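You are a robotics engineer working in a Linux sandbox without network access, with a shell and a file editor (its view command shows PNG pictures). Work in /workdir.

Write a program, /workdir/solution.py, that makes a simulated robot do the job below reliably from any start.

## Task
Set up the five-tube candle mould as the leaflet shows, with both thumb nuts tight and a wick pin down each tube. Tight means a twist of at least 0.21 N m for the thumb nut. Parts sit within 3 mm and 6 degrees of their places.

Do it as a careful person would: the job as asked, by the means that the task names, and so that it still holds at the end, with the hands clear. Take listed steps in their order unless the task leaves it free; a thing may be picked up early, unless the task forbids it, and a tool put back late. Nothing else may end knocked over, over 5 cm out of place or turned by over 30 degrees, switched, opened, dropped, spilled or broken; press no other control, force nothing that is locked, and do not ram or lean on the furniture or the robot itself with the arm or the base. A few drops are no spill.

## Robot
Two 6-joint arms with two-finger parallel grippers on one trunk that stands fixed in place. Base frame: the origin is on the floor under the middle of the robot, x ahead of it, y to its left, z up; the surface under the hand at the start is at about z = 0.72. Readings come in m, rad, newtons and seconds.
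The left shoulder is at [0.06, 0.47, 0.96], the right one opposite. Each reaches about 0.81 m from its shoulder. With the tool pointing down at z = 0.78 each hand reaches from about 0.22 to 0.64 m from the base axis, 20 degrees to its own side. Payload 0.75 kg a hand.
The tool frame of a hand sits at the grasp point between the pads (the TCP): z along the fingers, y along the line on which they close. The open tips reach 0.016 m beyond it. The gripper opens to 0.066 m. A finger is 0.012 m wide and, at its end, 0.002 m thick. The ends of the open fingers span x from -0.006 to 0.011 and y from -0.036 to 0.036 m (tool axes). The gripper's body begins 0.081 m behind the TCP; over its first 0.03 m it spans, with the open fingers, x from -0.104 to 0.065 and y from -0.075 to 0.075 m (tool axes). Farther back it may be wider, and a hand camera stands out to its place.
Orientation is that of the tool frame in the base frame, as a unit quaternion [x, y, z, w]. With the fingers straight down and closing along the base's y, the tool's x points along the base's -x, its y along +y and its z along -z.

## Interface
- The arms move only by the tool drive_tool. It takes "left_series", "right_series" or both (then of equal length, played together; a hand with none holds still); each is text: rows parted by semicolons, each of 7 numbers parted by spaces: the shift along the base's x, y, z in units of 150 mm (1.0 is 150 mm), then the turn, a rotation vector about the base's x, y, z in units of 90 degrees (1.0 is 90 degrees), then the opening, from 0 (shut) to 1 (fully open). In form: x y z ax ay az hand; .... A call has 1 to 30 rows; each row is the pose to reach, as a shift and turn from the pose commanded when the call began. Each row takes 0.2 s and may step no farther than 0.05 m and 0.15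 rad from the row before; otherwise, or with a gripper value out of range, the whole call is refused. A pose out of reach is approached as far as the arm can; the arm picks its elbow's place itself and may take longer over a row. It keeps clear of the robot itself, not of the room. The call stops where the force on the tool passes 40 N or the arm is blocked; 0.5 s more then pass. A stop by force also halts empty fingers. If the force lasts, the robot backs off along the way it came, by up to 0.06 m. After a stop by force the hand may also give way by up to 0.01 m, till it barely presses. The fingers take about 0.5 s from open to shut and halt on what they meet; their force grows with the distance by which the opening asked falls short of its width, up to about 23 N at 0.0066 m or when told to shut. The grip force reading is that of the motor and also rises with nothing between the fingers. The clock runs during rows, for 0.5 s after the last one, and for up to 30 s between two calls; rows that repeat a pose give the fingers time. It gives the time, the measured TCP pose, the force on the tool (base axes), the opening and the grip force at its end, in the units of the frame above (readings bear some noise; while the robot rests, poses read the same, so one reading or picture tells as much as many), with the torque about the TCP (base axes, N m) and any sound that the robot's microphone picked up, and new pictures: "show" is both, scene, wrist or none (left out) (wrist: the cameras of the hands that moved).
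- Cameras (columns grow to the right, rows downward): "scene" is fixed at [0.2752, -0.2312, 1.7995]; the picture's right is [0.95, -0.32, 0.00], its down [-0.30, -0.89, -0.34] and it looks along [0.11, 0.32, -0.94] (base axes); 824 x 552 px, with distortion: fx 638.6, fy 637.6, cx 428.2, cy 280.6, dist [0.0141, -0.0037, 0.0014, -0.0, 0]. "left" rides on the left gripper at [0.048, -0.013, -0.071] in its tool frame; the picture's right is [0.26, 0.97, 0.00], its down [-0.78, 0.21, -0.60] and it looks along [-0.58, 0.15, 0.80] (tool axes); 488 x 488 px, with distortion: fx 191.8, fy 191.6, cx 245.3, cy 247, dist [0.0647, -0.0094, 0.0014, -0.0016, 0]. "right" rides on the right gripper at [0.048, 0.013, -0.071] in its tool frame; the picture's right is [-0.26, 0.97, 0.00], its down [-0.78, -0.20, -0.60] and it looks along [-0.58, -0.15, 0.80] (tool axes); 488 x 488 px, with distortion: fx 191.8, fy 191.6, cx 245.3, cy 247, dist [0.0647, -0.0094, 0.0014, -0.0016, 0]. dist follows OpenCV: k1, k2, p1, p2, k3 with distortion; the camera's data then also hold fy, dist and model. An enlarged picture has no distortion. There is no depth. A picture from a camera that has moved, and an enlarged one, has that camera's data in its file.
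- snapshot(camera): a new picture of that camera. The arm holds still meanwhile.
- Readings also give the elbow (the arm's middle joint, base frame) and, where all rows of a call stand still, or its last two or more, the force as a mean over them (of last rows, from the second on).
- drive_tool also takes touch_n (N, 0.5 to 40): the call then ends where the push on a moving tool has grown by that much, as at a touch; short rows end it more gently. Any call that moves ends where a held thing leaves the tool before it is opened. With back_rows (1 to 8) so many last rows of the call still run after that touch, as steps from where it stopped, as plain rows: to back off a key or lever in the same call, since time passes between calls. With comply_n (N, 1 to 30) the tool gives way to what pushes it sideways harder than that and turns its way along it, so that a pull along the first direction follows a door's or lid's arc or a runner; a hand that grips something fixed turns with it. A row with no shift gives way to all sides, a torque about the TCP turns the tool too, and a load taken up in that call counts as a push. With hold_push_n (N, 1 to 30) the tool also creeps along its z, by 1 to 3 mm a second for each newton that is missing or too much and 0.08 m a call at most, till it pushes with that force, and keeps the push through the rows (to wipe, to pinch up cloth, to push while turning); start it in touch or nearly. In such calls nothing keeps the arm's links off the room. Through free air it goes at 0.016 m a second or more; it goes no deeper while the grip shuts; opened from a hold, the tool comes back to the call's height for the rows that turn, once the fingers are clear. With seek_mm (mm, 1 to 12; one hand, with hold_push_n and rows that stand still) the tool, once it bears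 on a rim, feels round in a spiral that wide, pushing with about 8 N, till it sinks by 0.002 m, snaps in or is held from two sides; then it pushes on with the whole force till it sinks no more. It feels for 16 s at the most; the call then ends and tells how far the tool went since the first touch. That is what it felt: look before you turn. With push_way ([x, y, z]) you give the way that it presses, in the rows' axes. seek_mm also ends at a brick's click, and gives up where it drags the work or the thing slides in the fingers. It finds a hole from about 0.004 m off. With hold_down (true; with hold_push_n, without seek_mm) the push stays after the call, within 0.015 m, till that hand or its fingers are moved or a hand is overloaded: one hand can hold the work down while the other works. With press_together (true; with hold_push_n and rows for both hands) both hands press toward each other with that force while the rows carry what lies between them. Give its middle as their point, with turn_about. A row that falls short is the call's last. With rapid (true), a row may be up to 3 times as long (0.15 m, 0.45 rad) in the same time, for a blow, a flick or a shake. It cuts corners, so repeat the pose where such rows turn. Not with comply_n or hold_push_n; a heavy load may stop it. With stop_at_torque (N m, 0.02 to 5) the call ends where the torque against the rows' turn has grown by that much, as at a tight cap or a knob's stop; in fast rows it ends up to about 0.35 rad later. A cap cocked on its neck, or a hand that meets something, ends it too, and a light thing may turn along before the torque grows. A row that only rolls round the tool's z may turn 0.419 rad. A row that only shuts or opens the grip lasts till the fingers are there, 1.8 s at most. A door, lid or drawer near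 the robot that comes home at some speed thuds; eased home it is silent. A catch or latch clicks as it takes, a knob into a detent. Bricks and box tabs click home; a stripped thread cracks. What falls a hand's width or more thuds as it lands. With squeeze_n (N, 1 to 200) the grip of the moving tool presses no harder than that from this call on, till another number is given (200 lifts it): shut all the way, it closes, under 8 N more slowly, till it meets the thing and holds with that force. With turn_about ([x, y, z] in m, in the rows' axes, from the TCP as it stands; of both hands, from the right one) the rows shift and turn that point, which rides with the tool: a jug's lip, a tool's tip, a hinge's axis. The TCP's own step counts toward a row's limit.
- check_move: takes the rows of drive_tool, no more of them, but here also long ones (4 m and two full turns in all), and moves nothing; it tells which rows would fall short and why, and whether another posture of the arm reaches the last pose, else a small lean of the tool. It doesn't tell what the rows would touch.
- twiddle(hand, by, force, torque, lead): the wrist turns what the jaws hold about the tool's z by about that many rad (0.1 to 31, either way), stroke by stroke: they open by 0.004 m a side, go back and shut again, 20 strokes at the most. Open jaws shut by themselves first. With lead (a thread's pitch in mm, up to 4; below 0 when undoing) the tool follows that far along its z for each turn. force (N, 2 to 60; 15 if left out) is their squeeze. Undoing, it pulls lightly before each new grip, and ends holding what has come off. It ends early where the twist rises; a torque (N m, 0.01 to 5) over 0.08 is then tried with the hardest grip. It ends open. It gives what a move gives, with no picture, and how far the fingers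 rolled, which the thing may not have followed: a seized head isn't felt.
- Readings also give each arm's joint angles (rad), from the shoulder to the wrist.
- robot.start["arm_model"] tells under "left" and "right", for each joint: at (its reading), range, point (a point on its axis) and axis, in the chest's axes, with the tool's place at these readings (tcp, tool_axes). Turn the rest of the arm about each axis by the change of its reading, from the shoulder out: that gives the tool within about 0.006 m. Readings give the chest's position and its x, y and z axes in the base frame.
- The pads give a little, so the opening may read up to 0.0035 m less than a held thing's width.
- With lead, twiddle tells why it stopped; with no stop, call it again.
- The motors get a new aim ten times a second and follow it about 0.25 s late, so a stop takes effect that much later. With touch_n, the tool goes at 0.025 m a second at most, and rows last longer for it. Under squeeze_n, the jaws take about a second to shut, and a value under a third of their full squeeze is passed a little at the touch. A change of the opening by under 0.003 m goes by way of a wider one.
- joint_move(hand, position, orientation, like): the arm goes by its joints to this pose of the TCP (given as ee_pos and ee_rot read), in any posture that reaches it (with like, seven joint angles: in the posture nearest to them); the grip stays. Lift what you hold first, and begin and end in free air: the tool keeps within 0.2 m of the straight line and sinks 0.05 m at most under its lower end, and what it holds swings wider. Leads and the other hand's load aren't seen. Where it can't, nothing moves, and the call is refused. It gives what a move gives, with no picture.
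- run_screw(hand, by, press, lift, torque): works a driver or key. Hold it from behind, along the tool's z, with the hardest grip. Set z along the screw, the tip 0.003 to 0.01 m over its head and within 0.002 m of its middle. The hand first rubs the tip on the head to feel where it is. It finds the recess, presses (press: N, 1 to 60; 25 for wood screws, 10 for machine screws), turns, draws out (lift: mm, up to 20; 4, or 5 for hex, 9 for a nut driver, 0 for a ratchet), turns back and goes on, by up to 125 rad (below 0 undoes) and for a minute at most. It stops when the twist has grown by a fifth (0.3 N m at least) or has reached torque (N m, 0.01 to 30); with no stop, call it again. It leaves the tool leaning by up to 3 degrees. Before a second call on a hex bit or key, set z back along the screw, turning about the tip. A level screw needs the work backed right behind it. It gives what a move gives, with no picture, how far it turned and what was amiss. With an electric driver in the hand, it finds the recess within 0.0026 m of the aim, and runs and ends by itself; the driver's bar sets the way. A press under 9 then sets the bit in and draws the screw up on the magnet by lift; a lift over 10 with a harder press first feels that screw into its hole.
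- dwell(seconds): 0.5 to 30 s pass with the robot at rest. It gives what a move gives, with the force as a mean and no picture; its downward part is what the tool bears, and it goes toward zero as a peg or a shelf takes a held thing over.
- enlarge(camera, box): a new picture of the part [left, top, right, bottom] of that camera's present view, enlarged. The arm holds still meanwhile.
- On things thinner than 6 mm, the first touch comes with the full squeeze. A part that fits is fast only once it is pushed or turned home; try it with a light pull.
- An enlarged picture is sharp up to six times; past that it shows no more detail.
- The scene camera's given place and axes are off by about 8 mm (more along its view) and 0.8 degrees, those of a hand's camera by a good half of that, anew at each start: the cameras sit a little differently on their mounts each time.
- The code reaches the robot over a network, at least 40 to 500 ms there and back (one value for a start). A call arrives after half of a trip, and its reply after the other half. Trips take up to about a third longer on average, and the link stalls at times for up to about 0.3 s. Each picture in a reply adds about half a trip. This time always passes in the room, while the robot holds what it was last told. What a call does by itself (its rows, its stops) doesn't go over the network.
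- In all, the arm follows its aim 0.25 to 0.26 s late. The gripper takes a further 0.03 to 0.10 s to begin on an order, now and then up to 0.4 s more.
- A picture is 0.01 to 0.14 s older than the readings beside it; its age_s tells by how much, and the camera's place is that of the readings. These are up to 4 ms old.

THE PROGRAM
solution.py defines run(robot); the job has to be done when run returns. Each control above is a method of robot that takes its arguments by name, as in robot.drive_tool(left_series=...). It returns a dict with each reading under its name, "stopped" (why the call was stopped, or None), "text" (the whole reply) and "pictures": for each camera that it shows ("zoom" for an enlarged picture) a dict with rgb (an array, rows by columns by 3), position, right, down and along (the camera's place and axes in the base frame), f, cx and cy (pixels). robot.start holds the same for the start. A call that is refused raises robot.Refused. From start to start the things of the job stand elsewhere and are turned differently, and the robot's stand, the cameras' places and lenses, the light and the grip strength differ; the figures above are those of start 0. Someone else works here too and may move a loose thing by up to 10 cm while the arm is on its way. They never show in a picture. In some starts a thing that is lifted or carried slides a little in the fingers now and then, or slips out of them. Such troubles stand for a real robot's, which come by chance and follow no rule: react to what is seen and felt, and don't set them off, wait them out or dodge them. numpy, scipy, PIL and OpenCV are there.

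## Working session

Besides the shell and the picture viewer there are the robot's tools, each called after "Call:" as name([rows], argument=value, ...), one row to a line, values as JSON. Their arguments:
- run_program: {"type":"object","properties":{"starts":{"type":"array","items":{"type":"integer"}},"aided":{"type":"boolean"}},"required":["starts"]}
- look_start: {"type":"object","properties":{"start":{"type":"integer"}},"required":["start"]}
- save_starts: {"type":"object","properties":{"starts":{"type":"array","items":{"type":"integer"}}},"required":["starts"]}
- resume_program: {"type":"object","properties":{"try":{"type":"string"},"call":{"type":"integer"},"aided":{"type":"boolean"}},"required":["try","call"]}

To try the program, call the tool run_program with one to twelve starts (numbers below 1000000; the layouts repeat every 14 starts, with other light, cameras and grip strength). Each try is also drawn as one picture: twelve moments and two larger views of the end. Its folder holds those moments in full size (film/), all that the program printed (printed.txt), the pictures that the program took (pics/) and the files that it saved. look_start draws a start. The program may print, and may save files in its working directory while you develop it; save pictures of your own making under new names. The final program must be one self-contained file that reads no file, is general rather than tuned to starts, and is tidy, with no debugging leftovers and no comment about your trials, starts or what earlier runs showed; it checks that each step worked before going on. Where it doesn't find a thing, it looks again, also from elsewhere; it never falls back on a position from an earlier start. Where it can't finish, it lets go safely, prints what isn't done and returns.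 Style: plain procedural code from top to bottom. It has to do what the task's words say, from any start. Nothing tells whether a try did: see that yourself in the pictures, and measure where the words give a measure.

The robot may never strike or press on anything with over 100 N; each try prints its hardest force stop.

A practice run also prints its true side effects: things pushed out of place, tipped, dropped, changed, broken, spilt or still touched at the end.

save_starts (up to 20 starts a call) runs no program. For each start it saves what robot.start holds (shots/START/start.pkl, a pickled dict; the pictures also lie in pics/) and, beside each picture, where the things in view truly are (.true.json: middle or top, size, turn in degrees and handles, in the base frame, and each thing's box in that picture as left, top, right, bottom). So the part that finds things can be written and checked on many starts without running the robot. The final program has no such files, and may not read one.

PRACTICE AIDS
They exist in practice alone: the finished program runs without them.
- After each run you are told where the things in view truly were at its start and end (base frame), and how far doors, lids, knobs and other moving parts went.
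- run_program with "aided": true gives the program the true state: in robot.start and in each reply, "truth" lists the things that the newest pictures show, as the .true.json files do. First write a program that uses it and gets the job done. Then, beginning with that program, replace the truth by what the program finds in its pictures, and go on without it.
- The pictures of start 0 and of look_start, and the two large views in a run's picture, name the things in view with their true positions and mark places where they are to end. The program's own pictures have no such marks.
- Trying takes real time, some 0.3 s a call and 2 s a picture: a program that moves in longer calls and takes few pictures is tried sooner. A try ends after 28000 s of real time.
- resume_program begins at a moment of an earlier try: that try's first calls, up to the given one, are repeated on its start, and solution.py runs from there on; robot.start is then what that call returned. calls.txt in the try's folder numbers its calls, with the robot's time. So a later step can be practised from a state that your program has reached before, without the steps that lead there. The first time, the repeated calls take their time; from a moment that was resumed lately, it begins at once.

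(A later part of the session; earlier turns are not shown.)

```bash
cd /workdir && cat src/10_core.py src/20_shapes.py src/30_fit.py
```

```text
"""Set up the five-tube candle mould: seals, tubes, trough, wick bar, thumb nuts, wick pins.

The program calibrates both arms and all cameras on the mould base, finds each part by fitting
its edges to the pictures, and sets it in under the eye of the hand's camera.
Lengths are in mm, angles in rad, and poses are 4 x 4 matrices in the robot's base frame.
"""
import cv2
import numpy as np
from numpy.linalg import inv, norm
from scipy.ndimage import maximum_filter
from scipy.optimize import least_squares
from scipy.spatial import ConvexHull
from scipy.spatial.transform import Rotation

DEG = np.pi / 180
HANDS = ("left", "right")
SIDE = {"left": -1, "right": 1}
FULL_GAP = 66.0
CLEAR_HEIGHT = 175.0

WORLD = {}   # the robot, its last readings, the table height, the scene camera's correction
ARM = {}     # for each hand: link lengths, calibration, what it was last told, what it holds
THINGS = []  # what is on the table: dicts with kind, pose and, once set in, slot


class Trouble(Exception):
    """A step did not work."""


# ---------------------------------------------------------------- poses

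def shift(x=0.0, y=0.0, z=0.0):
    p = np.stack(np.broadcast_arrays(x, y, z), -1)
    T = np.tile(np.eye(4), p.shape[:-1] + (1, 1))
    T[..., :3, 3] = p
    return T


def turn(axis, angle):
    i, j = {"x": (1, 2), "y": (2, 0), "z": (0, 1)}[axis]
    T = np.tile(np.eye(4), np.shape(angle) + (1, 1))
    T[..., i, i] = T[..., j, j] = np.cos(angle)
    T[..., j, i] = np.sin(angle)
    T[..., i, j] = -np.sin(angle)
    return T


def to_pose(x):
    """Pose from a shift and a rotation vector."""
    T = shift(*x[:3])
    T[:3, :3] = Rotation.from_rotvec(x[3:6]).as_matrix()
    return T


def to_vector(T):
    return np.r_[T[:3, 3], Rotation.from_matrix(T[:3, :3]).as_rotvec()]


def apply(T, points):
    return np.asarray(points, float) @ T[:3, :3].T + T[:3, 3]


def adjoint(T):
    A = np.zeros((6, 6))
    A[:3, :3] = A[3:, 3:] = T[:3, :3]
    A[:3, 3:] = np.cross(T[:3, 3], T[:3, :3].T).T
    return A


def spread(x, y, z, about_x, about_y, about_z, frame=np.eye(4)):
    """Covariance of a pose from deviations in mm and degrees, taken in a frame given in the part's own."""
    A = adjoint(frame) * [x, y, z, about_x * DEG, about_y * DEG, about_z * DEG]
    return A @ A.T


def yaw_of(T):
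    return np.arctan2(T[1, 0], T[0, 0])


def lean_of(T):
    return np.arccos(np.clip(T[2, 2], -1, 1))


def upright(T):
    return shift(*T[:3, 3]) @ turn("z", yaw_of(T))


# ---------------------------------------------------------------- kinematics

DOWN = turn("y", np.pi)
LINK_TO_TOOL = turn("y", np.pi / 2)
JOINT_LOW = np.array([-0.9, -0.9, 0.42, -1.6, 0.1, -2.95])
JOINT_HIGH = np.array([1.8, 1.16, 2.6, 1.6, 2.1, 2.95])


def links(hand, q):
    """Poses of the elbow, the wrist and the tool for joint angles q[..., 6]."""
    arm, s = ARM[hand], SIDE[hand]
    q = np.moveaxis(np.asarray(q, float), -1, 0)
    elbow = shift(*arm["shoulder"]) @ turn("z", s * q[0]) @ turn("y", q[1] + arm["crook"]) @ shift(z=arm["upper"])
    wrist = elbow @ turn("y", q[2] - arm["crook"] - np.pi / 2) @ shift(x=arm["fore"])
    tool = wrist @ turn("x", s * q[3]) @ turn("y", q[4]) @ turn("x", s * q[5]) @ shift(x=arm["hand"]) @ LINK_TO_TOOL
    return elbow, wrist, tool


def forward(hand, q):
    return links(hand, q)[2]


def inverse(hand, T):
    """Joint angles, elbow up, for tool poses T[..., 4, 4]."""
    arm, s = ARM[hand], SIDE[hand]
    a, b = arm["upper"], arm["fore"]
    w = T[..., :3, 3] - T[..., :3, 2] * arm["hand"] - arm["shoulder"]
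    d = np.clip(norm(w, axis=-1), 50, a + b - 1e-6)
    azimuth = np.arctan2(w[..., 1], w[..., 0])
    rise = np.arctan2(w[..., 2], norm(w[..., :2], axis=-1))
    q1 = np.pi / 2 - rise - np.arccos((a * a + d * d - b * b) / (2 * a * d)) - arm["crook"]
    q2 = np.pi - np.arccos((a * a + b * b - d * d) / (2 * a * b)) + arm["crook"]
    M = turn("y", np.pi / 2 - q1 - q2) @ turn("z", -azimuth) @ T @ LINK_TO_TOOL.T
    return np.stack([s * azimuth, q1, q2, s * np.arctan2(M[..., 1, 0], -M[..., 2, 0]),
                     np.arccos(np.clip(M[..., 0, 0], -1, 1)), s * np.arctan2(M[..., 0, 1], M[..., 0, 2])], -1)


def joint_room(hand, q):
    """How far true joint angles stay inside their range; negative where they leave it."""
    read = q - ARM[hand]["offset"]
    return np.minimum(read - JOINT_LOW, JOINT_HIGH - read).min(-1)


def jacobian(hand, q):
    """Motion of the tool, in its own axes, for a turn of each joint."""
    D = inv(forward(hand, q)) @ forward(hand, q + 1e-5 * np.eye(6))
    return np.array([D[:, 0, 3], D[:, 1, 3], D[:, 2, 3], D[:, 2, 1], D[:, 0, 2], D[:, 1, 0]]) / 1e-5


# ---------------------------------------------------------------- shapes of the parts
# A shape has edges (rows of point and direction), round walls, whose outline depends on the
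# viewpoint, and convex solids that hide what lies behind them. Its origin is under its middle.

SOCKETS = (-80, -40, 0, 40, 80)
POSTS = (-120, 120)


def ring(x, z, r, n, y=0.0):
    a = (np.arange(n) + 0.5) * 2 * np.pi / n
    return np.c_[x + r * np.cos(a), y + r * np.sin(a), np.full(n, z), -np.sin(a), np.cos(a), np.zeros(n)]


def segment(a, b, n):
    a, d = np.array(a, float), np.subtract(b, a)
    return np.c_[a + np.outer((np.arange(n) + 0.5) / n, d), np.tile(d / norm(d), (n, 1))]


def rectangle(x, y, z, corner, n_long, n_short):
    return np.vstack([segment((corner - x, s * y, z), (x - corner, s * y, z), n_long) for s in (1, -1)]
                     + [segment((s * x, corner - y, z), (s * x, y - corner, z), n_short) for s in (1, -1)])


def dodecagon(z, r):
    corners = [(r * np.cos(a), r * np.sin(a), z) for a in (np.arange(13) + 0.5) * np.pi / 6]
    return np.vstack([segment(a, b, 4) for a, b in zip(corners, corners[1:])])


def hull(points):
    return np.unique(ConvexHull(points).equations.round(5), axis=0)


def slab(x0, x1, y0, y1, z0, z1, corner=0.0):
    return hull([(x + sx * a, y + sy * b, z) for x, sx in ((x0, 1), (x1, -1)) for y, sy in ((y0, 1), (y1, -1))
                 for z in (z0, z1) for a, b in ((corner, 0), (0, corner))])


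def cone(x, z0, z1, r0, r1):
    return hull([(x + r * np.cos(a), r * np.sin(a), z) for z, r in ((z0, r0), (z1, r1))
                 for a in np.arange(16) * np.pi / 8])


def shape(edges, walls, solids):
    return {"edges": np.vstack(edges), "walls": [(x, 0, *rest) for x, *rest in walls], "solids": solids}


def merged(parts):
    """One shape from pairs of an upright part's kind and pose."""
    form = {"edges": np.zeros((0, 6)), "walls": [], "solids": [], "parts": parts}
    for kind, T in parts:
        edges, (dx, dy, dz) = SHAPES[kind]["edges"], T[:3, 3]
        form["edges"] = np.vstack([form["edges"], np.c_[apply(T, edges[:, :3]), edges[:, 3:] @ T[:3, :3].T]])
        form["walls"] += [(x + dx, y + dy, z0 + dz, z1 + dz, r, n) for x, y, z0, z1, r, n in SHAPES[kind]["walls"]]
        form["solids"] += [planes @ inv(T) for planes in SHAPES[kind]["solids"]]
    return form


SHAPES = {
    "base": shape(
        [ring(x, 17.05, 14.38, 40) for x in SOCKETS] + [ring(x, 102.65, 7.42, 20) for x in POSTS]
        + [ring(x, 148, 3.0, 16) for x in POSTS]
        + [rectangle(139.44, 39.44, 17.15, 7, 50, 14), rectangle(140, 40, 2.3, 7, 24, 8)],
        [(x, 19, 101, 7.35, 14) for x in POSTS] + [(x, 105, 146, 3.8, 14) for x in POSTS],
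        [slab(-139.4, 139.4, -39.4, 39.4, 0, 17, 4)] + [cone(x, 5, 102.6, 7.3, 7.3) for x in POSTS]
        + [cone(x, 50, 147, 3.75, 3.75) for x in POSTS]),
    "seal": shape(
        [ring(0, 30, 7.96, 24), ring(0, 30, 8.6, 24), ring(0, 17.95, 13, 48), ring(0, 0.95, 13, 48)],
        [(0, 2, 17, 13, 8), (0, 20, 25, 9.8, 4)],
        [cone(0, 0, 17.9, 13, 13), cone(0, 5, 25, 9.8, 9.8), cone(0, 25, 30, 9.8, 8.6)]),
    "tube": shape(
        [ring(0, 80, 10.68, 40), ring(0, 80, 11.63, 40), ring(0, 0.4, 12, 40)],
        [(0, 2, 78, 11.95, 24)],
        [cone(0, 0, 79.8, 11.9, 11.9)]),
    "trough": shape(
        [ring(x, 10, 10.68, 32) for x in SOCKETS] + [ring(x, 10, 4.2, 24) for x in POSTS]
        + [rectangle(134.8, 24, 0.7, 6, 30, 8), rectangle(101.7, 23.75, 21.8, 4, 30, 8), rectangle(99, 20.25, 21.9, 1, 30, 8)]
        + [segment((s * 134.6, -18, 10), (s * 134.6, 18, 10), 10) for s in (1, -1)]
        + [segment((s * 106, t * 23.65, 10), (s * 129, t * 23.65, 10), 6) for s in (1, -1) for t in (1, -1)],
        [],
        [slab(-134.6, 134.6, -23.6, 23.6, 0, 10, 3), slab(-101.7, 101.7, 20.3, 23.7, 1, 21.8),
         slab(-101.7, 101.7, -23.7, -20.3, 1, 21.8), slab(99, 101.7, -22, 22, 1, 21.8), slab(-101.7, -99, -22, 22, 1, 21.8)]),
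    "bar": shape(
        [ring(x, 22, 4.42, 24) for x in SOCKETS] + [ring(x, 22, 4.2, 24) for x in POSTS]
        + [ring(x, 0.3, 8.95, 20) for x in POSTS] + [rectangle(131.6, 8.76, 22, 4, 50, 5), rectangle(132, 9, 14.9, 4, 24, 2)],
        [],
        [slab(-131.7, 131.7, -8.7, 8.7, 14, 22, 2)] + [cone(x, 0, 15, 8.9, 8.9) for x in POSTS]),
    "nut": shape(
        [ring(0, 14, 4.4, 24), dodecagon(14, 13.6), dodecagon(4.3, 14)],
        [(0, 5, 13, 13.8, 4)],
        [cone(0, 4, 14, 13.4, 13.4)]),
    "pin": shape(
        [ring(0, 123, 5.2, 16), ring(0, 121.8, 6.4, 24), ring(0, 105.5, 6.3, 24)],
        [(0, 106, 121, 6.4, 8), (0, 4, 104, 1.45, 30)],
        [cone(0, 105, 121.8, 6.25, 6.25)]),
    "rack": shape(
        [ring(28 * i, 20, 13.4, 32, 28 * (-1) ** (i + 1)) for i in range(-2, 3)]
        + [rectangle(79.7, 54.7, 20, 4, 30, 20), rectangle(80, 55, 0.4, 4, 16, 10)],
        [],
        [slab(-79.7, 79.7, -54.7, 54.7, 0, 20, 2)]),
    "block": shape(
        [ring(25 * i, 46, 2.6, 6, 25 * (-1) ** (i + 1)) for i in range(-2, 3)]
        + [rectangle(70, 45, 46, 4, 30, 20), rectangle(70, 45, 0.4, 4, 16, 10)],
        [],
        [slab(-70, 70, -45, 45, 0, 46, 2)]),
    "cup": shape(
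        [ring(0, 35, 27.7, 48), ring(0, 35, 26.2, 48), ring(0, 0.5, 27.7, 48)],
        [(0, 2, 33, 27.7, 12)],
        [cone(0, 0, 35, 27.7, 27.7)]),
}


def box_corners(x0, x1, y, z0, z1):
    return [(x, s * y, z) for x in (x0, x1) for s in (1, -1) for z in (z0, z1)]


def hand_pieces(gap):
    """Corners of the convex pieces of a hand in its tool frame: four of the fingers, then the body."""
    pieces = []
    for s in (1, -1):
        tip = [(x, s * (gap / 2 + y), 16) for x in (-4, 9) for y in (0, 2.5)]
        waist = [(x, s * (gap / 2 + y), -32) for x in (-22, 20) for y in (2, 25)]
        root = [(x, s * (gap / 2 + y), z) for x in (-28, 28) for y in (3, 27) for z in (-45, -62)]
        pieces += [tip + waist, waist + root]
    return pieces + [box_corners(-23, 23, 75, -100, -70), box_corners(-36, 36, 75, -106, -96),
                     box_corners(44, 66, 26, -112, -70), box_corners(-104, -55, 23, -130, -81),
                     box_corners(-55, 44, 32, -200, -100)]


def fingertips(gap):
    """The outline of the fingertips as their own camera sees it."""
    edges = []
    for s in (1, -1):
        outer, back, corner, heel, inner = ((x, s * (gap / 2 + y), z) for x, y, z in (
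            (8.25, 1.75, 16), (13.4, 13.3, -10), (8.25, -0.1, 16), (-1.65, -0.1, 16), (-10.8, 2.45, -10)))
        edges += [segment(outer, back, 20), segment(corner, heel, 10), segment(heel, inner, 20)]
    return shape(edges, [], [])


# ---------------------------------------------------------------- fitting shapes to pictures
# A picture is a dict with rgb, f, centre, pose (of the camera) and screens (what of the robot is in view).

def project(pic, points):
    Q = apply(inv(pic["pose"]), points)
    return Q[..., :2] / np.maximum(Q[..., 2:], 1.0) * pic["f"] + pic["centre"]


def onto_plane(pic, pixels, z):
    pixels = np.asarray(pixels, float)
    rays = np.concatenate([(pixels - pic["centre"]) / pic["f"], np.ones_like(pixels[..., :1])], -1) @ pic["pose"][:3, :3].T
    eye = pic["pose"][:3, 3]
    return eye + rays * (z - eye[2]) / np.minimum(rays[..., 2:], -1e-3)


def in_frame(pic, pixels, margin=3):
    return ((pixels > margin) & (pixels < np.array(pic["rgb"].shape[1::-1]) - 1 - margin)).all(-1)


def outline(form, eye):
    edges = [form["edges"]]
    for x, y, z0, z1, r, n in form["walls"]:
        d = eye[:2] - [x, y]
        for a in np.arctan2(d[1], d[0]) + np.array([1, -1]) * np.arccos(min(1, r / norm(d))):
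            u, v = x + r * np.cos(a), y + r * np.sin(a)
            edges.append(segment((u, v, z0), (u, v, z1), n))
    return np.vstack(edges)


def hidden(points, eye, solids, margin):
    """Which points have a solid, grown by margin, between them and the eye."""
    out = np.zeros(len(points), bool)
    for planes in solids:
        a = points @ planes[:, :3].T + planes[:, 3] - margin
        b = planes[:, :3] @ eye + planes[:, 3] - margin
        t = a / np.where(a == b, 1e-9, a - b)
        out |= np.where(a > b, t, 0).max(1, initial=0) < np.where(a < b, t, 1).min(1, initial=1)
    return out


def visible_edges(pic, form, T, others=()):
    eye = pic["pose"][:3, 3]
    edges = outline(form, apply(inv(T), eye))
    edges = edges[in_frame(pic, project(pic, apply(T, edges[:, :3])))]
    edges = edges[~hidden(edges[:, :3], apply(inv(T), eye), form["solids"], -0.15)]
    for pose, solids, margin in pic["screens"] + [(t["pose"], SHAPES[t["kind"]]["solids"], 0.6) for t in others]:
        edges = edges[~hidden(apply(inv(pose) @ T, edges[:, :3]), apply(inv(pose), eye), solids, margin)]
    return edges


def edge_pixels(pic, edges, T):
    """Where the edge points fall in the picture, and the edges' normals there."""
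    at = project(pic, apply(T, edges[:, :3]))
    along = project(pic, apply(T, edges[:, :3] + 0.01 * edges[:, 3:])) - at
    along /= norm(along, axis=1, keepdims=True) + 1e-12
    return at, np.c_[along[:, 1], -along[:, 0]]


def edge_jacobian(pic, edges, T, normals):
    """Motion of the edge points along the given picture directions for a change of the pose."""
    M = inv(pic["pose"]) @ T
    Q = apply(M, edges[:, :3])
    normals = np.broadcast_to(normals, (len(Q), 2))
    g = (np.c_[normals, -(normals * Q[:, :2]).sum(1) / Q[:, 2]] * pic["f"] / Q[:, 2:]) @ M[:3, :3]
    return np.c_[g, np.cross(edges[:, :3], g)]


def edge_candidates(pic, at, normals, reach):
    """Offsets and strengths (0 to 1) of the colour steps along each normal."""
    if "smooth" not in pic:
        pic["smooth"] = cv2.GaussianBlur(pic["rgb"].astype("f4"), (0, 0), 0.6)
    s = np.arange(-reach - 1, reach + 1.01, 0.5)
    line = at[:, None] + s[None, :, None] * normals[:, None]
    aside = np.c_[-normals[:, 1], normals[:, 0]][:, None]
    colour = sum(cv2.remap(pic["smooth"], (line + k * aside).astype("f4"), None, cv2.INTER_LINEAR,
                           borderMode=cv2.BORDER_REPLICATE) for k in (-1.5, 0, 1.5)) / 3
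    slope = norm(colour[:, 2:] - colour[:, :-2], axis=2)
    before, here, after = slope[:, :-2], slope[:, 1:-1], slope[:, 2:]
    peak = (here > before) & (here >= after) & (here > 4)
    offset = s[2:-2] + np.where(peak, 0.25 * (before - after) / np.minimum(before - 2 * here + after, -1e-6), 0)
    return offset, np.where(peak, here / (here + 12), 0)


def refine(pics, form, T, prior, cov, others=(), widths=(3, 2, 1.3, 0.9)):
    """Pull a pose onto the nearest edges. Gives the pose, its score (0 to 1) and what the pictures tell of it."""
    seen = [(pic, visible_edges(pic, form, T, others)) for pic in pics]
    seen = [(pic, edges) for pic, edges in seen if len(edges)]
    count = sum(len(edges) for _, edges in seen)
    if count < 12:
        return {"pose": T, "score": 0.0, "count": count, "info": np.zeros((6, 6))}
    stiffness = inv(cov)
    pic, edges = seen[0]
    shape_doubt = 0.13 * pic["f"] / np.median(norm(apply(inv(pic["pose"]) @ T, edges[:, :3]), axis=1))
    for width in np.hypot(widths, shape_doubt):
        rows = []
        for pic, edges in seen:
            at, normals = edge_pixels(pic, edges, T)
            rows.append(edge_candidates(pic, at, normals, np.ceil(2.5 * width)) + (edge_jacobian(pic, edges, T, normals),))
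        offset, strength, J = (np.vstack(column) for column in zip(*rows))
        x, away = np.zeros(6), to_vector(inv(prior) @ T)
        for _ in range(5):
            match = strength * np.exp(-0.5 * ((offset - (J @ x)[:, None]) / width) ** 2)
            best = (np.arange(count), match.argmax(1))
            weighted = J.T * match[best] / (2 * width) ** 2
            x = np.linalg.solve(weighted @ J + stiffness, weighted @ offset[best] - stiffness @ away)
        T = T @ to_pose(x)
    return {"pose": T, "score": match[best].mean(), "count": count, "info": weighted @ J}


def edge_directions(rgb, blur):
    """For each pixel the doubled angle of its edge as a vector, short where the edge is faint."""
    smooth = cv2.GaussianBlur(rgb.astype("f4"), (0, 0), 0.8)
    gx, gy = cv2.Sobel(smooth, -1, 1, 0) / 8, cv2.Sobel(smooth, -1, 0, 1) / 8
    field = np.dstack([(gx * gx - gy * gy).sum(2), 2 * (gx * gy).sum(2)])
    return cv2.GaussianBlur(field / (norm(field, axis=2, keepdims=True) + 50), (0, 0), blur)


def fit(pics, form, prior, cov, others=(), draws=24):
    """Search the poses that cov allows about the prior in the first picture, and refine the best in all."""
    pic = pics[0]
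    edges = visible_edges(pic, form, prior, others)
    expected = len(edges)
    if expected < 12:
        return refine(pics, form, prior, prior, cov, others)
    edges = edges[::1 + expected // 200]
    slide = np.array([edge_jacobian(pic, edges, prior, axis).mean(0) for axis in np.eye(2)])
    slide_cov = slide @ cov @ slide.T
    gain = cov @ slide.T @ inv(slide_cov)
    reach = np.clip(3.5 * np.sqrt(np.diag(slide_cov)) // 3, 1, 30)
    grid = 3 * np.stack(np.meshgrid(*(np.arange(-r, r + 1) for r in reach)), -1).reshape(-1, 2)
    grid = grid[((grid @ inv(slide_cov + np.eye(2))) * grid).sum(1) < 14]
    at = edge_pixels(pic, edges, prior)[0]
    low = np.maximum(at.min(0) - 3 * reach - 30, 0).astype(int)
    high = (at.max(0) + 3 * reach + 30).astype(int)
    field = edge_directions(pic["rgb"][low[1]:high[1], low[0]:high[0]], 1.8)
    random, root, guesses = np.random.default_rng(0), np.linalg.cholesky(cov), []
    for i in range(draws):
        x = root @ random.normal(size=6) * min(i / 6, 1.2)
        T = prior @ to_pose(x - gain @ slide @ x)
        at, n = edge_pixels(pic, edges, T)
        found = cv2.remap(field, (grid[:, None] + at - low).astype("f4"), None, cv2.INTER_NEAREST)
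        votes = found[..., 0] @ (n[:, 0] ** 2 - n[:, 1] ** 2) + found[..., 1] @ (2 * n[:, 0] * n[:, 1])
        guesses.append((votes.max(), T, at + grid[votes.argmax()]))
    starts = [prior]
    for _, T, target in sorted(guesses, key=lambda g: -g[0])[:max(2, draws // 4)]:
        for _ in range(3):
            J = np.vstack([edge_jacobian(pic, edges, T, axis) for axis in np.eye(2)]) / 8
            miss = (target - project(pic, apply(T, edges[:, :3]))).T.ravel() / 8
            T = T @ to_pose(np.linalg.solve(J.T @ J + inv(cov), J.T @ miss - inv(cov) @ to_vector(inv(prior) @ T)))
        starts.append(T)
    results = [refine([pic], form, T, prior, cov, others, (4, 2.5, 1.5, 1.1)) for T in starts]
    for r in results:
        away = to_vector(inv(prior) @ r["pose"])
        r["merit"] = r["score"] * min(1, r["count"] / expected + 0.1) - 0.002 * away @ inv(cov) @ away
    return refine(pics, form, max(results, key=lambda r: r["merit"])["pose"], prior, cov, others)
```

```bash
cd /workdir && cat src/40_robot.py src/45_move.py src/50_find.py
```

```text
# ---------------------------------------------------------------- readings and pictures

def call(control, **arguments):
    reply = getattr(WORLD["robot"], control)(**arguments)
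    WORLD["readings"].update(reply)
    return reply


def camera_pose(data):
    T = shift(*np.array(data["position"]) * 1000)
    T[:3, :3] = Rotation.from_matrix(np.c_[data["right"], data["down"], data["along"]]).as_matrix()
    return T


def read_joints(hand):
    """The motors' angles, sharpened by the finer reading of the tool's position."""
    readings = WORLD["readings"]
    q = np.delete(readings[hand + "_joint angles"], 2)
    T = shift(*np.array(readings[hand + "_ee_pos"]) * 1000)
    T[:3, :3] = Rotation.from_quat(readings[hand + "_ee_rot"]).as_matrix()
    weight = np.array([20, 20, 20, 1500, 1500, 1500])
    J = jacobian(hand, q) * weight[:, None]
    return q + np.linalg.solve(J.T @ J + 2500 ** 2 * np.eye(6), J.T @ (to_vector(inv(forward(hand, q)) @ T) * weight))


def joints(hand):
    """The calibrated joint angles."""
    return read_joints(hand) + ARM[hand]["offset"]


def tool_pose(hand):
    return forward(hand, joints(hand))


def hand_camera(hand, read):
    arm = ARM[hand]
    return forward(hand, read + arm["offset"]) @ arm["mount"] @ arm["remount"]


def finger_gap(hand):
    return WORLD["readings"][hand + "_finger_gap"] * 1000


def set_up(robot):
    start = robot.start
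    THINGS.clear()
    WORLD.clear()
    WORLD.update(robot=robot, readings=dict(start), table=720.0, scene=camera_pose(start["pictures"]["scene"]))
    chest = np.round(start["chest position"], 3) * 1000
    for hand in HANDS:
        model = start["arm_model"][hand]
        shoulder, elbow, wrist, tcp = (np.array(p) * 1000 + chest for p in
                                       (model["point"][1], model["point"][3], model["point"][5], model["tcp"]))
        upper = elbow - shoulder
        outward = turn("z", SIDE[hand] * model["at"][0])[:3, 0]
        arm = ARM[hand] = {"shoulder": shoulder, "upper": norm(upper), "fore": norm(wrist - elbow),
                           "hand": norm(tcp - wrist), "crook": np.arctan2(upper @ outward, upper[2]) - model["at"][1],
                           "offset": np.zeros(6), "remount": np.eye(4), "slack": np.zeros(6),
                           "gap": FULL_GAP, "held": None, "parked": False}
        arm["aim"] = read_joints(hand)
        arm["mount"] = inv(forward(hand, arm["aim"])) @ camera_pose(start["pictures"][hand])


def limb(a, b, radius):
    corners = radius * np.array([(x, y, z) for x in (-1, 1) for y in (-1, 1) for z in (-1, 1)])
    return hull(np.vstack([a + corners, b + corners]))


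def robot_screens(camera):
    """The parts of the robot that may hide something from a camera, as pose, solids and margin."""
    screens = []
    for hand in HANDS:
        elbow, wrist, tool = links(hand, joints(hand))
        solids = [hull(piece) for piece in hand_pieces(finger_gap(hand))]
        if camera == hand:
            screens.append((tool, solids[:4], 1.2))
        else:
            limbs = [limb(elbow[:3, 3], wrist[:3, 3], 32), limb(ARM[hand]["shoulder"], elbow[:3, 3], 36)]
            screens += [(tool, solids, 4), (np.eye(4), limbs, 4)]
    return screens


def enlarged(camera, box):
    data = call("enlarge", camera=camera, box=[int(round(v)) for v in box])["pictures"]["zoom"]
    pic = {"rgb": data["rgb"], "f": data["f"], "centre": np.array([data["cx"], data["cy"]]) - 0.5,
           "pose": WORLD["scene"], "screens": robot_screens(camera)}
    if camera in HANDS:
        arm = ARM[camera]
        pic["read"] = inverse(camera, camera_pose(data) @ inv(arm["mount"]))
        pic["tool"] = forward(camera, pic["read"] + arm["offset"])
        pic["pose"] = hand_camera(camera, pic["read"])
    return pic


def lens_pixels(camera, points):
    """Where points lie in a camera's plain picture, and that picture's size."""
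    lens = WORLD["robot"].start["pictures"][camera]
    pose = WORLD["scene"] if camera == "scene" else hand_camera(camera, read_joints(camera))
    Q = apply(inv(pose), points)
    xy = np.clip(Q[:, :2] / np.maximum(Q[:, 2:], 1.0), -1.4, 1.4)
    k1, k2 = lens.get("dist", (0, 0))[:2]
    r2 = (xy ** 2).sum(1, keepdims=True)
    return xy * (1 + k1 * r2 + k2 * r2 ** 2) * lens["f"] + [lens["cx"], lens["cy"]], np.array(lens["rgb"].shape[1::-1])


def look_at(camera, points, margin):
    """A picture enlarged as far as it still shows the points with margin mm round them."""
    around = margin * np.vstack([np.eye(3), -np.eye(3)])
    pixels, size = lens_pixels(camera, (np.reshape(points, (-1, 1, 3)) + around).reshape(-1, 3))
    pixels = np.clip(pixels, 0, size)
    half = size / 2 * np.clip((np.ptp(pixels, axis=0) / size).max(), 1 / 6, 1.0 if camera == "scene" else 0.72)
    middle = np.clip((pixels.min(0) + pixels.max(0)) / 2, half, size - half)
    return enlarged(camera, np.r_[middle - half, middle + half])


def points_of(kind, T):
    return apply(T, outline(SHAPES[kind], np.array([0.0, 500.0, 0.0]))[:, :3])


def mosaic(camera, points, across):
    """One sharp picture of the points, joined from enlarged tiles that are brought to one exposure."""
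    pixels, size = lens_pixels(camera, points)
    plain = call("snapshot", camera=camera)["pictures"][camera]["rgb"]
    span, tiles = size / across * 1.1, []
    for cell in np.unique(pixels * across // size, axis=0):
        if ((cell >= 0) & (cell < across)).all():
            corner = cell / (across - 1) * (size - span)
            left, top, right, bottom = np.r_[corner, corner + span].astype(int)
            tile = enlarged(camera, (left, top, right, bottom))
            gain = np.median(plain[top:bottom, left:right]) / max(np.median(tile["rgb"]), 1)
            tiles.append(dict(tile, rgb=cv2.convertScaleAbs(tile["rgb"], alpha=gain)))
    return joined(tiles)


def joined(tiles):
    f = np.mean([t["f"] for t in tiles])
    low = np.min([-t["centre"] * f / t["f"] for t in tiles], 0)
    high = np.max([(t["rgb"].shape[1::-1] - t["centre"]) * f / t["f"] for t in tiles], 0)
    size = tuple(int(v) for v in high - low)
    rgb = np.zeros(size[::-1] + (3,), np.uint8)
    for t in tiles:
        M = np.c_[np.eye(2) * f / t["f"], -t["centre"] * f / t["f"] - low]
        covered = cv2.warpAffine(np.ones(t["rgb"].shape[:2], np.uint8), M, size, flags=cv2.INTER_NEAREST) > 0
        rgb[covered] = cv2.warpAffine(t["rgb"], M, size, flags=cv2.INTER_CUBIC, borderMode=cv2.BORDER_REPLICATE)[covered]
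    return dict(tiles[-1], rgb=rgb, f=f, centre=-low)


# ---------------------------------------------------------------- moving
# The joints sag under the arm's weight and stick within a band about their command. Each arm keeps
# "aim", the motor angles it should now have, and "slack", the side of that band each joint is on.

def droop(hand, q):
    """How far each joint's command must lead against gravity, and half the width of its friction band."""
    elbow, wrist, tool = links(hand, np.vstack([q, q + 1e-4 * np.eye(6)]))
    energy = 9.81e-3 * (0.9 * elbow[:, 2, 3] + 0.41 * wrist[:, 2, 3] + 0.75 * (tool @ [-20, 0, -110, 1])[:, 2])
    load = (energy[1:] - energy[0]) / 1e-4
    return (np.array([0, 2.5 * load[1] - 2, -10.5, 12 * load[3], 11 * load[4], 0]) / 1000,
            np.array([4, 2.5 + 1.25 * abs(load[1]), 5.2, 1.2, 0.8, 3]) / 1000)


def aimed_pose(hand):
    return forward(hand, ARM[hand]["aim"] + ARM[hand]["offset"])


def take_bearings(hand):
    """Reckon the next move from where the arm is read to be."""
    ARM[hand]["aim"] = read_joints(hand)


def drive(hand, path, **options):
    """Run through a series of joint angles. Gives why the robot stopped short, or None."""
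    arm = ARM[hand]
    commands = []
    for q in np.vstack([arm["aim"], path - arm["offset"]]):
        arm["slack"] = np.clip(arm["slack"] + (q - arm["aim"]) / 0.0005, -1, 1)
        arm["aim"] = q
        lead, band = droop(hand, q)
        commands.append(forward(hand, q + lead + arm["slack"] * band))
    for first in range(0, len(path), 30):
        origin, rows = commands[first], []
        for T in commands[first + 1:first + 31]:
            row = np.r_[(T - origin)[:3, 3] / 150, to_vector(T @ inv(origin))[3:] / (np.pi / 2), arm["gap"] / FULL_GAP]
            rows.append(" ".join("%.6f" % v for v in row))
        stopped = call("drive_tool", **{hand + "_series": "; ".join(rows)}, **options)["stopped"]
        if stopped:
            take_bearings(hand)
            return stopped
    return None


def eased(rows):
    """Fractions of a way that would take so many rows at full pace, with a gentle start and end."""
    n = int(np.ceil(rows + 1e-6))
    steps = np.r_[0.4, np.ones(n - 1), 0.5, 0.15] if n > 1 else np.ones(1)
    return np.cumsum(steps) / steps.sum()


def slide(hand, goal, pace, **options):
    """Move the tool in a straight line, pace mm a row."""
    start = aimed_pose(hand)
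    way = to_vector(inv(start) @ goal)
    poses = [start @ to_pose(way * s) for s in eased(max(norm(way[:3]) / pace, norm(way[3:]) / 0.08))]
    return drive(hand, inverse(hand, np.array(poses)), **options)


def go(hand, goal, pace=25):
    """A straight move through free air."""
    for _ in range(2):
        take_bearings(hand)
        stopped = slide(hand, goal, pace)
        if stopped:
            raise Trouble("the %s arm was stopped: %s" % (hand, stopped))
        if norm((goal - tool_pose(hand))[:3, 3]) < 9:
            return
    raise Trouble("the %s arm is held back" % hand)


def level_miss(tool, goal, points):
    return (apply(goal, points) - apply(tool, points))[:, :2]


def height_over(hand, goal, points):
    return (apply(tool_pose(hand), points) - apply(goal, points))[:, 2].mean()


def wrist_turn(hand, q, points, wanted):
    """The turn of the wrist joints alone that moves points of the tool sideways as wanted."""
    J = np.array([level_miss(forward(hand, q), T, points).ravel() for T in forward(hand, q + 1e-4 * np.eye(6)[3:])]) / 1e-4
    return np.r_[0, 0, 0, np.linalg.solve(J @ J.T + np.diag([400, 400, 4000]), J @ np.ravel(wanted))]


def step_down(hand, goal, points, height, within):
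    """Sink to a height over the goal while the wrist, whose joints stick least, keeps points of the tool in line."""
    take_bearings(hand)
    q = joints(hand)
    miss = level_miss(forward(hand, q), goal, points)
    if norm(miss, axis=1).max() > within:
        q += 0.85 * wrist_turn(hand, q, points, miss)
    tool = forward(hand, q)
    drop = (apply(tool, points) - apply(goal, points))[:, 2].mean() - height
    return slide(hand, shift(z=-drop * (drop > 0.7)) @ tool, 4)


def line_up(hand, goal, points, height, within):
    """Come down to a height over the goal, with points of the tool straight over their places."""
    for _ in range(3):
        go(hand, shift(z=height + 10) @ goal, 8)
        if norm(level_miss(tool_pose(hand), goal, points).mean(0)) > 1.8:
            go(hand, shift(z=height + 6) @ goal, 8)
        for i in range(12):
            miss = norm(level_miss(tool_pose(hand), goal, points), axis=1).max()
            above = height_over(hand, goal, points) - height
            if above < -2.5:
                break
            if miss < within * (1 + i / 8) and above < 1.2:
                return
            step_down(hand, goal, points, height + min(miss, 2) * (i < 4), 0.8 * within)
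    raise Trouble("the %s hand does not get to its place" % hand)


def wiggle(hand, points, radius):
    """Move points of the tool once round a small circle; the second of two lags, so that the part also swivels."""
    take_bearings(hand)
    q = joints(hand)
    path = []
    for i, size in enumerate(radius * np.r_[0.5, np.ones(9), 0.5, 0]):
        angles = i * np.pi / 4 + radius * (1 + np.arange(len(points)))
        path.append(q + wrist_turn(hand, q, points, size * np.c_[np.cos(angles), np.sin(angles)]))
    return drive(hand, np.array(path))


def lower(hand, goal, points, free=(0, 0)):
    """Ease down to the goal, faster between the free heights, and wiggle where the part catches.

    The soft arm presses with about 1 N for each mm that it is bent. Gives the height reached.
    """
    height, bent, radius = height_over(hand, goal, points), 0.0, 1.5
    while height > -8 and (bent < 4 or height > 2.2 and radius < 5):
        if bent < 4:
            step = 12 if free[0] + 12 < height < free[1] and bent < 1.5 else min(4, 6 - bent)
            stopped = step_down(hand, goal, points, height - step, 0.7 if bent < 1.5 else np.inf)
        else:
            step, stopped = 0, wiggle(hand, points, radius)
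            radius += 0.7
        sunk = height - height_over(hand, goal, points)
        height, bent = height - sunk, max(bent + step - sunk, 0)
        if sunk > 2.5:
            bent, radius = min(bent, max(step - sunk, 0)), 1.5
        if stopped:
            break
    return height


def grip(hand, gap, **options):
    """Set the fingers' opening, and give the opening that they reach."""
    arm = ARM[hand]
    arm["gap"] = min(gap, FULL_GAP)
    drive(hand, np.tile(arm["aim"] + arm["offset"], (2, 1)), **options)
    return finger_gap(hand)


def lowest(poses, gap, load=()):
    """Height over the table of the lowest point of a hand and its load, for each tool pose."""
    points = np.vstack(hand_pieces(gap) + [np.reshape(load, (-1, 3))])
    return (poses[..., 2, :3] @ points.T).min(-1) + poses[..., 2, 3] - WORLD["table"]


def raised(poses, gap, load=()):
    """The tool poses, lifted as far as needed to pass over everything on the table."""
    return shift(z=np.maximum(CLEAR_HEIGHT - lowest(poses, gap, load), 0)) @ poses


def load_points(hand):
    held = ARM[hand]["held"]
    return points_of(held["kind"], held["in_hand"]) if held else ()


def rise(hand):
    now = tool_pose(hand)
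    goal = raised(now, ARM[hand]["gap"], load_points(hand))
    if goal[2, 3] > now[2, 3] + 6:
        go(hand, goal)


def travel(hand, goal):
    """Rise clear, and swing to the goal or to the clear pose straight above it."""
    rise(hand)
    take_bearings(hand)
    gap, load = ARM[hand]["gap"], load_points(hand)
    start, end = joints(hand), inverse(hand, raised(goal, gap, load))
    path = inverse(hand, raised(forward(hand, np.linspace(start, end, 60)), gap, load))
    path = np.vstack([start, np.clip(path, JOINT_LOW + ARM[hand]["offset"], JOINT_HIGH + ARM[hand]["offset"])])
    poses = forward(hand, path)
    steps = np.array([to_vector(D) for D in inv(poses[:-1]) @ poses[1:]])
    rows = np.r_[0, np.cumsum(np.maximum(norm(steps[:, :3], axis=1) / 28, norm(steps[:, 3:], axis=1) / 0.1))]
    at = eased(rows[-1]) * rows[-1]
    stopped = drive(hand, np.array([np.interp(at, rows, angles) for angles in path.T]).T)
    if stopped:
        raise Trouble("the %s arm was stopped: %s" % (hand, stopped))
    ARM[hand]["parked"] = False


def park(hand):
    """Fold the arm in beside the trunk, out of the scene camera's view of the table."""
    if not ARM[hand]["parked"]:
        travel(hand, shift(60, -200 * SIDE[hand], 1000) @ turn("z", SIDE[hand] * np.pi / 2) @ DOWN)
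        ARM[hand]["parked"] = True


# ---------------------------------------------------------------- finding things on the table

COUNT = {"base": 1, "trough": 1, "bar": 1, "rack": 1, "block": 1, "cup": 4, "seal": 5, "nut": 2, "tube": 5, "pin": 5}

# Range of hue (degrees) and of saturation by which a kind of thing is known.
COLOURS = {"base": (170, 300, 0.0, 0.6), "trough": (80, 175, 0.07, 1), "bar": (255, 335, 0.05, 1),
           "rack": (10, 70, 0.0, 1), "block": (10, 70, 0.0, 1), "cup": (0, 45, 0.0, 1), "seal": (335, 375, 0.4, 1),
           "pin": (195, 250, 0.2, 1), "nut": (34, 75, 0.0, 1), "tube": (0, 360, 0.0, 0.3)}

# The ways a thing can rest: its pose over a point of the table, and the height of its clearest edges.
RESTS = {kind: [(np.eye(4), height)] for kind, height in (
    ("base", 16), ("trough", 22), ("bar", 22), ("rack", 20), ("block", 50), ("cup", 35), ("seal", 30), ("nut", 14),
    ("tube", 80))}
RESTS["pin"] = [(shift(z=4), 126)]


def colour_mask(rgb, kind):
    low, high, pale, strong = COLOURS[kind]
    hue, saturation, value = cv2.split(cv2.cvtColor(rgb.astype("f4") / 255, cv2.COLOR_RGB2HSV))
    tinted = ((hue - low) % 360 <= high - low) & (saturation >= pale) & (saturation <= strong) & (value > 0.02)
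    washed_out = (value > 0.93) & (saturation < 0.1) & (kind in ("bar", "nut", "rack", "block"))
    return tinted | washed_out | (value < 0.6) & (saturation < 0.1) & (value > 0.02) & (kind == "base")


def top_view(pic, z, step):
    """The picture laid onto a level plane (rows along x, columns along y), and the points of its pixels."""
    x, y = np.meshgrid(np.arange(130, 880, step), np.arange(-600, 680, step), indexing="ij")
    points = np.dstack([x, y, np.full(x.shape, z)])
    pixel = norm(points[len(x) // 2].mean(0) - pic["pose"][:3, 3]) / pic["f"]
    smooth = cv2.GaussianBlur(pic["rgb"], (0, 0), max(0.3, 0.35 * step / pixel))
    return cv2.remap(smooth, project(pic, points).astype("f4"), None, cv2.INTER_LINEAR), points


def candidates(pic, kind, rest, height, known, n):
    """The n likeliest poses of a thing that rests in the given way, by edges that no known thing explains."""
    form, z = SHAPES[kind], WORLD["table"] + height
    step = 2.5 if COUNT[kind] == 1 else 1.0
    view, points = top_view(pic, z, step)
    field = edge_directions(view, 0.7)
    for thing in known:
        edges = visible_edges(pic, SHAPES[thing["kind"]], thing["pose"])
        ends = np.stack([apply(thing["pose"], edges[:, :3] + s * edges[:, 3:]) for s in (-2, 2)], 1)
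        cells = (onto_plane(pic, project(pic, ends), z) - points[0, 0])[..., 1::-1] / step
        cv2.polylines(field, list(cells.round().astype("i4")), False, (0, 0), 2)
    edges = outline(form, apply(inv(rest), [0, 0, 1000.0]) + 0.01)
    edges = edges[np.abs(apply(rest, edges[:, :3])[:, 2] - height) < 5.5]
    half = int(np.abs(apply(rest, edges[:, :3])[:, :2]).max() * 1.25 / step) + 2
    if COUNT[kind] == 1:
        yaws = np.arange(90) * (4 if kind in ("rack", "block") else 2)
    else:
        yaws = [0] if abs(rest[2, 2]) > 0.9 else np.arange(60) * 6
    colour = colour_mask(view, kind).astype("f4")
    best, best_yaw = np.full(colour.shape, -1, "f4"), np.zeros(colour.shape)
    for yaw in np.multiply(yaws, DEG):
        T = turn("z", yaw) @ rest
        cells = (apply(T, edges[:, :3])[:, :2] / step + half).round().astype("i4")
        dx, dy = (edges[:, 3:] @ T[:2, :3].T).T
        kernel = np.zeros((3, 2 * half + 1, 2 * half + 1), "f4")
        np.add.at(kernel[0], tuple(cells.T), (dx * dx - dy * dy) / len(cells))
        np.add.at(kernel[1], tuple(cells.T), -2 * dx * dy / len(cells))
        cv2.fillConvexPoly(kernel[2], cv2.convexHull(cells[:, ::-1].copy()), 1)
        share = cv2.filter2D(colour, -1, kernel[2] / kernel[2].sum())
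        votes = sum(cv2.filter2D(field[..., i], -1, kernel[i]) for i in (0, 1)) * np.minimum(0.3 + 1.4 * share, 1)
        best_yaw[votes > best] = yaw
        best = np.maximum(best, votes)
    peaks = np.argwhere((best == maximum_filter(best, 15)) & (best > 0.25))
    peaks = sorted(map(tuple, peaks), key=lambda p: -best[p])[:n]
    return [shift(*points[p][:2], WORLD["table"]) @ turn("z", best_yaw[p]) @ rest for p in peaks]


def of_kind(kind):
    return [t for t in THINGS if t["kind"] == kind]


def loose(kind=None):
    return [t for t in THINGS if t["slot"] is None and kind in (None, t["kind"])]


def besides(thing):
    return [t for t in THINGS if t is not thing]


def base_pose():
    return of_kind("base")[0]["pose"]


def mould_shape():
    return merged([(t["kind"], t["seat"]) for t in THINGS if t["slot"] is not None])


def set_base(pose):
    for thing in THINGS:
        if thing["slot"] is not None:
            thing["pose"] = pose @ thing["seat"]


def overlaps(kind, pose):
    """Whether a thing at this pose would reach into a known one."""
    points = points_of(kind, pose)
    for other in THINGS:
        if (kind, other["kind"]) not in (("tube", "rack"), ("rack", "tube")):
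            local = apply(inv(other["pose"]), points) + [0, 0, 3]
            if any(((local @ s[:, :3].T + s[:, 3]).max(1) < -2).sum() > 3 for s in SHAPES[other["kind"]]["solids"]):
                return True
    return False


def rest_doubt(kind, pose, across, up):
    """How far the pose of a thing that rests on the table may be off."""
    lean = 1.0 if kind == "pin" else 0.15
    spin = 8 if kind == "nut" else 1.5
    middle = shift(*points_of(kind, pose).mean(0))
    return spread(across, across, up, lean, lean, spin, inv(pose) @ middle)


def take_stock(pic):
    """Check the loose things that the picture should show, and search it for those that are missing."""
    for thing in loose():
        form = SHAPES[thing["kind"]]
        if len(visible_edges(pic, form, thing["pose"], besides(thing))) > 0.45 * len(form["edges"]):
            found = fit([pic], form, thing["pose"], rest_doubt(thing["kind"], thing["pose"], 2.5, 1.5), besides(thing), 8)
            thing["pose"] = found["pose"]
            if found["score"] < 0.48:
                THINGS[:] = besides(thing)
    for kind, count in COUNT.items():
        for rest, height in RESTS[kind]:
            if len(of_kind(kind)) < count:
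                fits = [fit([pic], SHAPES[kind], T, rest_doubt(kind, T, 2, 2.5), THINGS, 8)
                        for T in candidates(pic, kind, rest, height, THINGS, count + 7)]
                for found in sorted(fits, key=lambda f: -f["score"]):
                    if len(of_kind(kind)) < count and found["score"] > 0.48 and not overlaps(kind, found["pose"]):
                        THINGS.append({"kind": kind, "pose": found["pose"], "slot": None})


def table_points():
    x, y = np.meshgrid(np.arange(190, 780, 15), np.arange(-480, 570, 15))
    return np.c_[x.ravel(), y.ravel(), np.full(x.size, WORLD["table"] + 20)]


def overview():
    for hand in HANDS:
        park(hand)
    WORLD["overview"] = mosaic("scene", table_points(), 3)
    return WORLD["overview"]


def survey():
    take_stock(overview())
```

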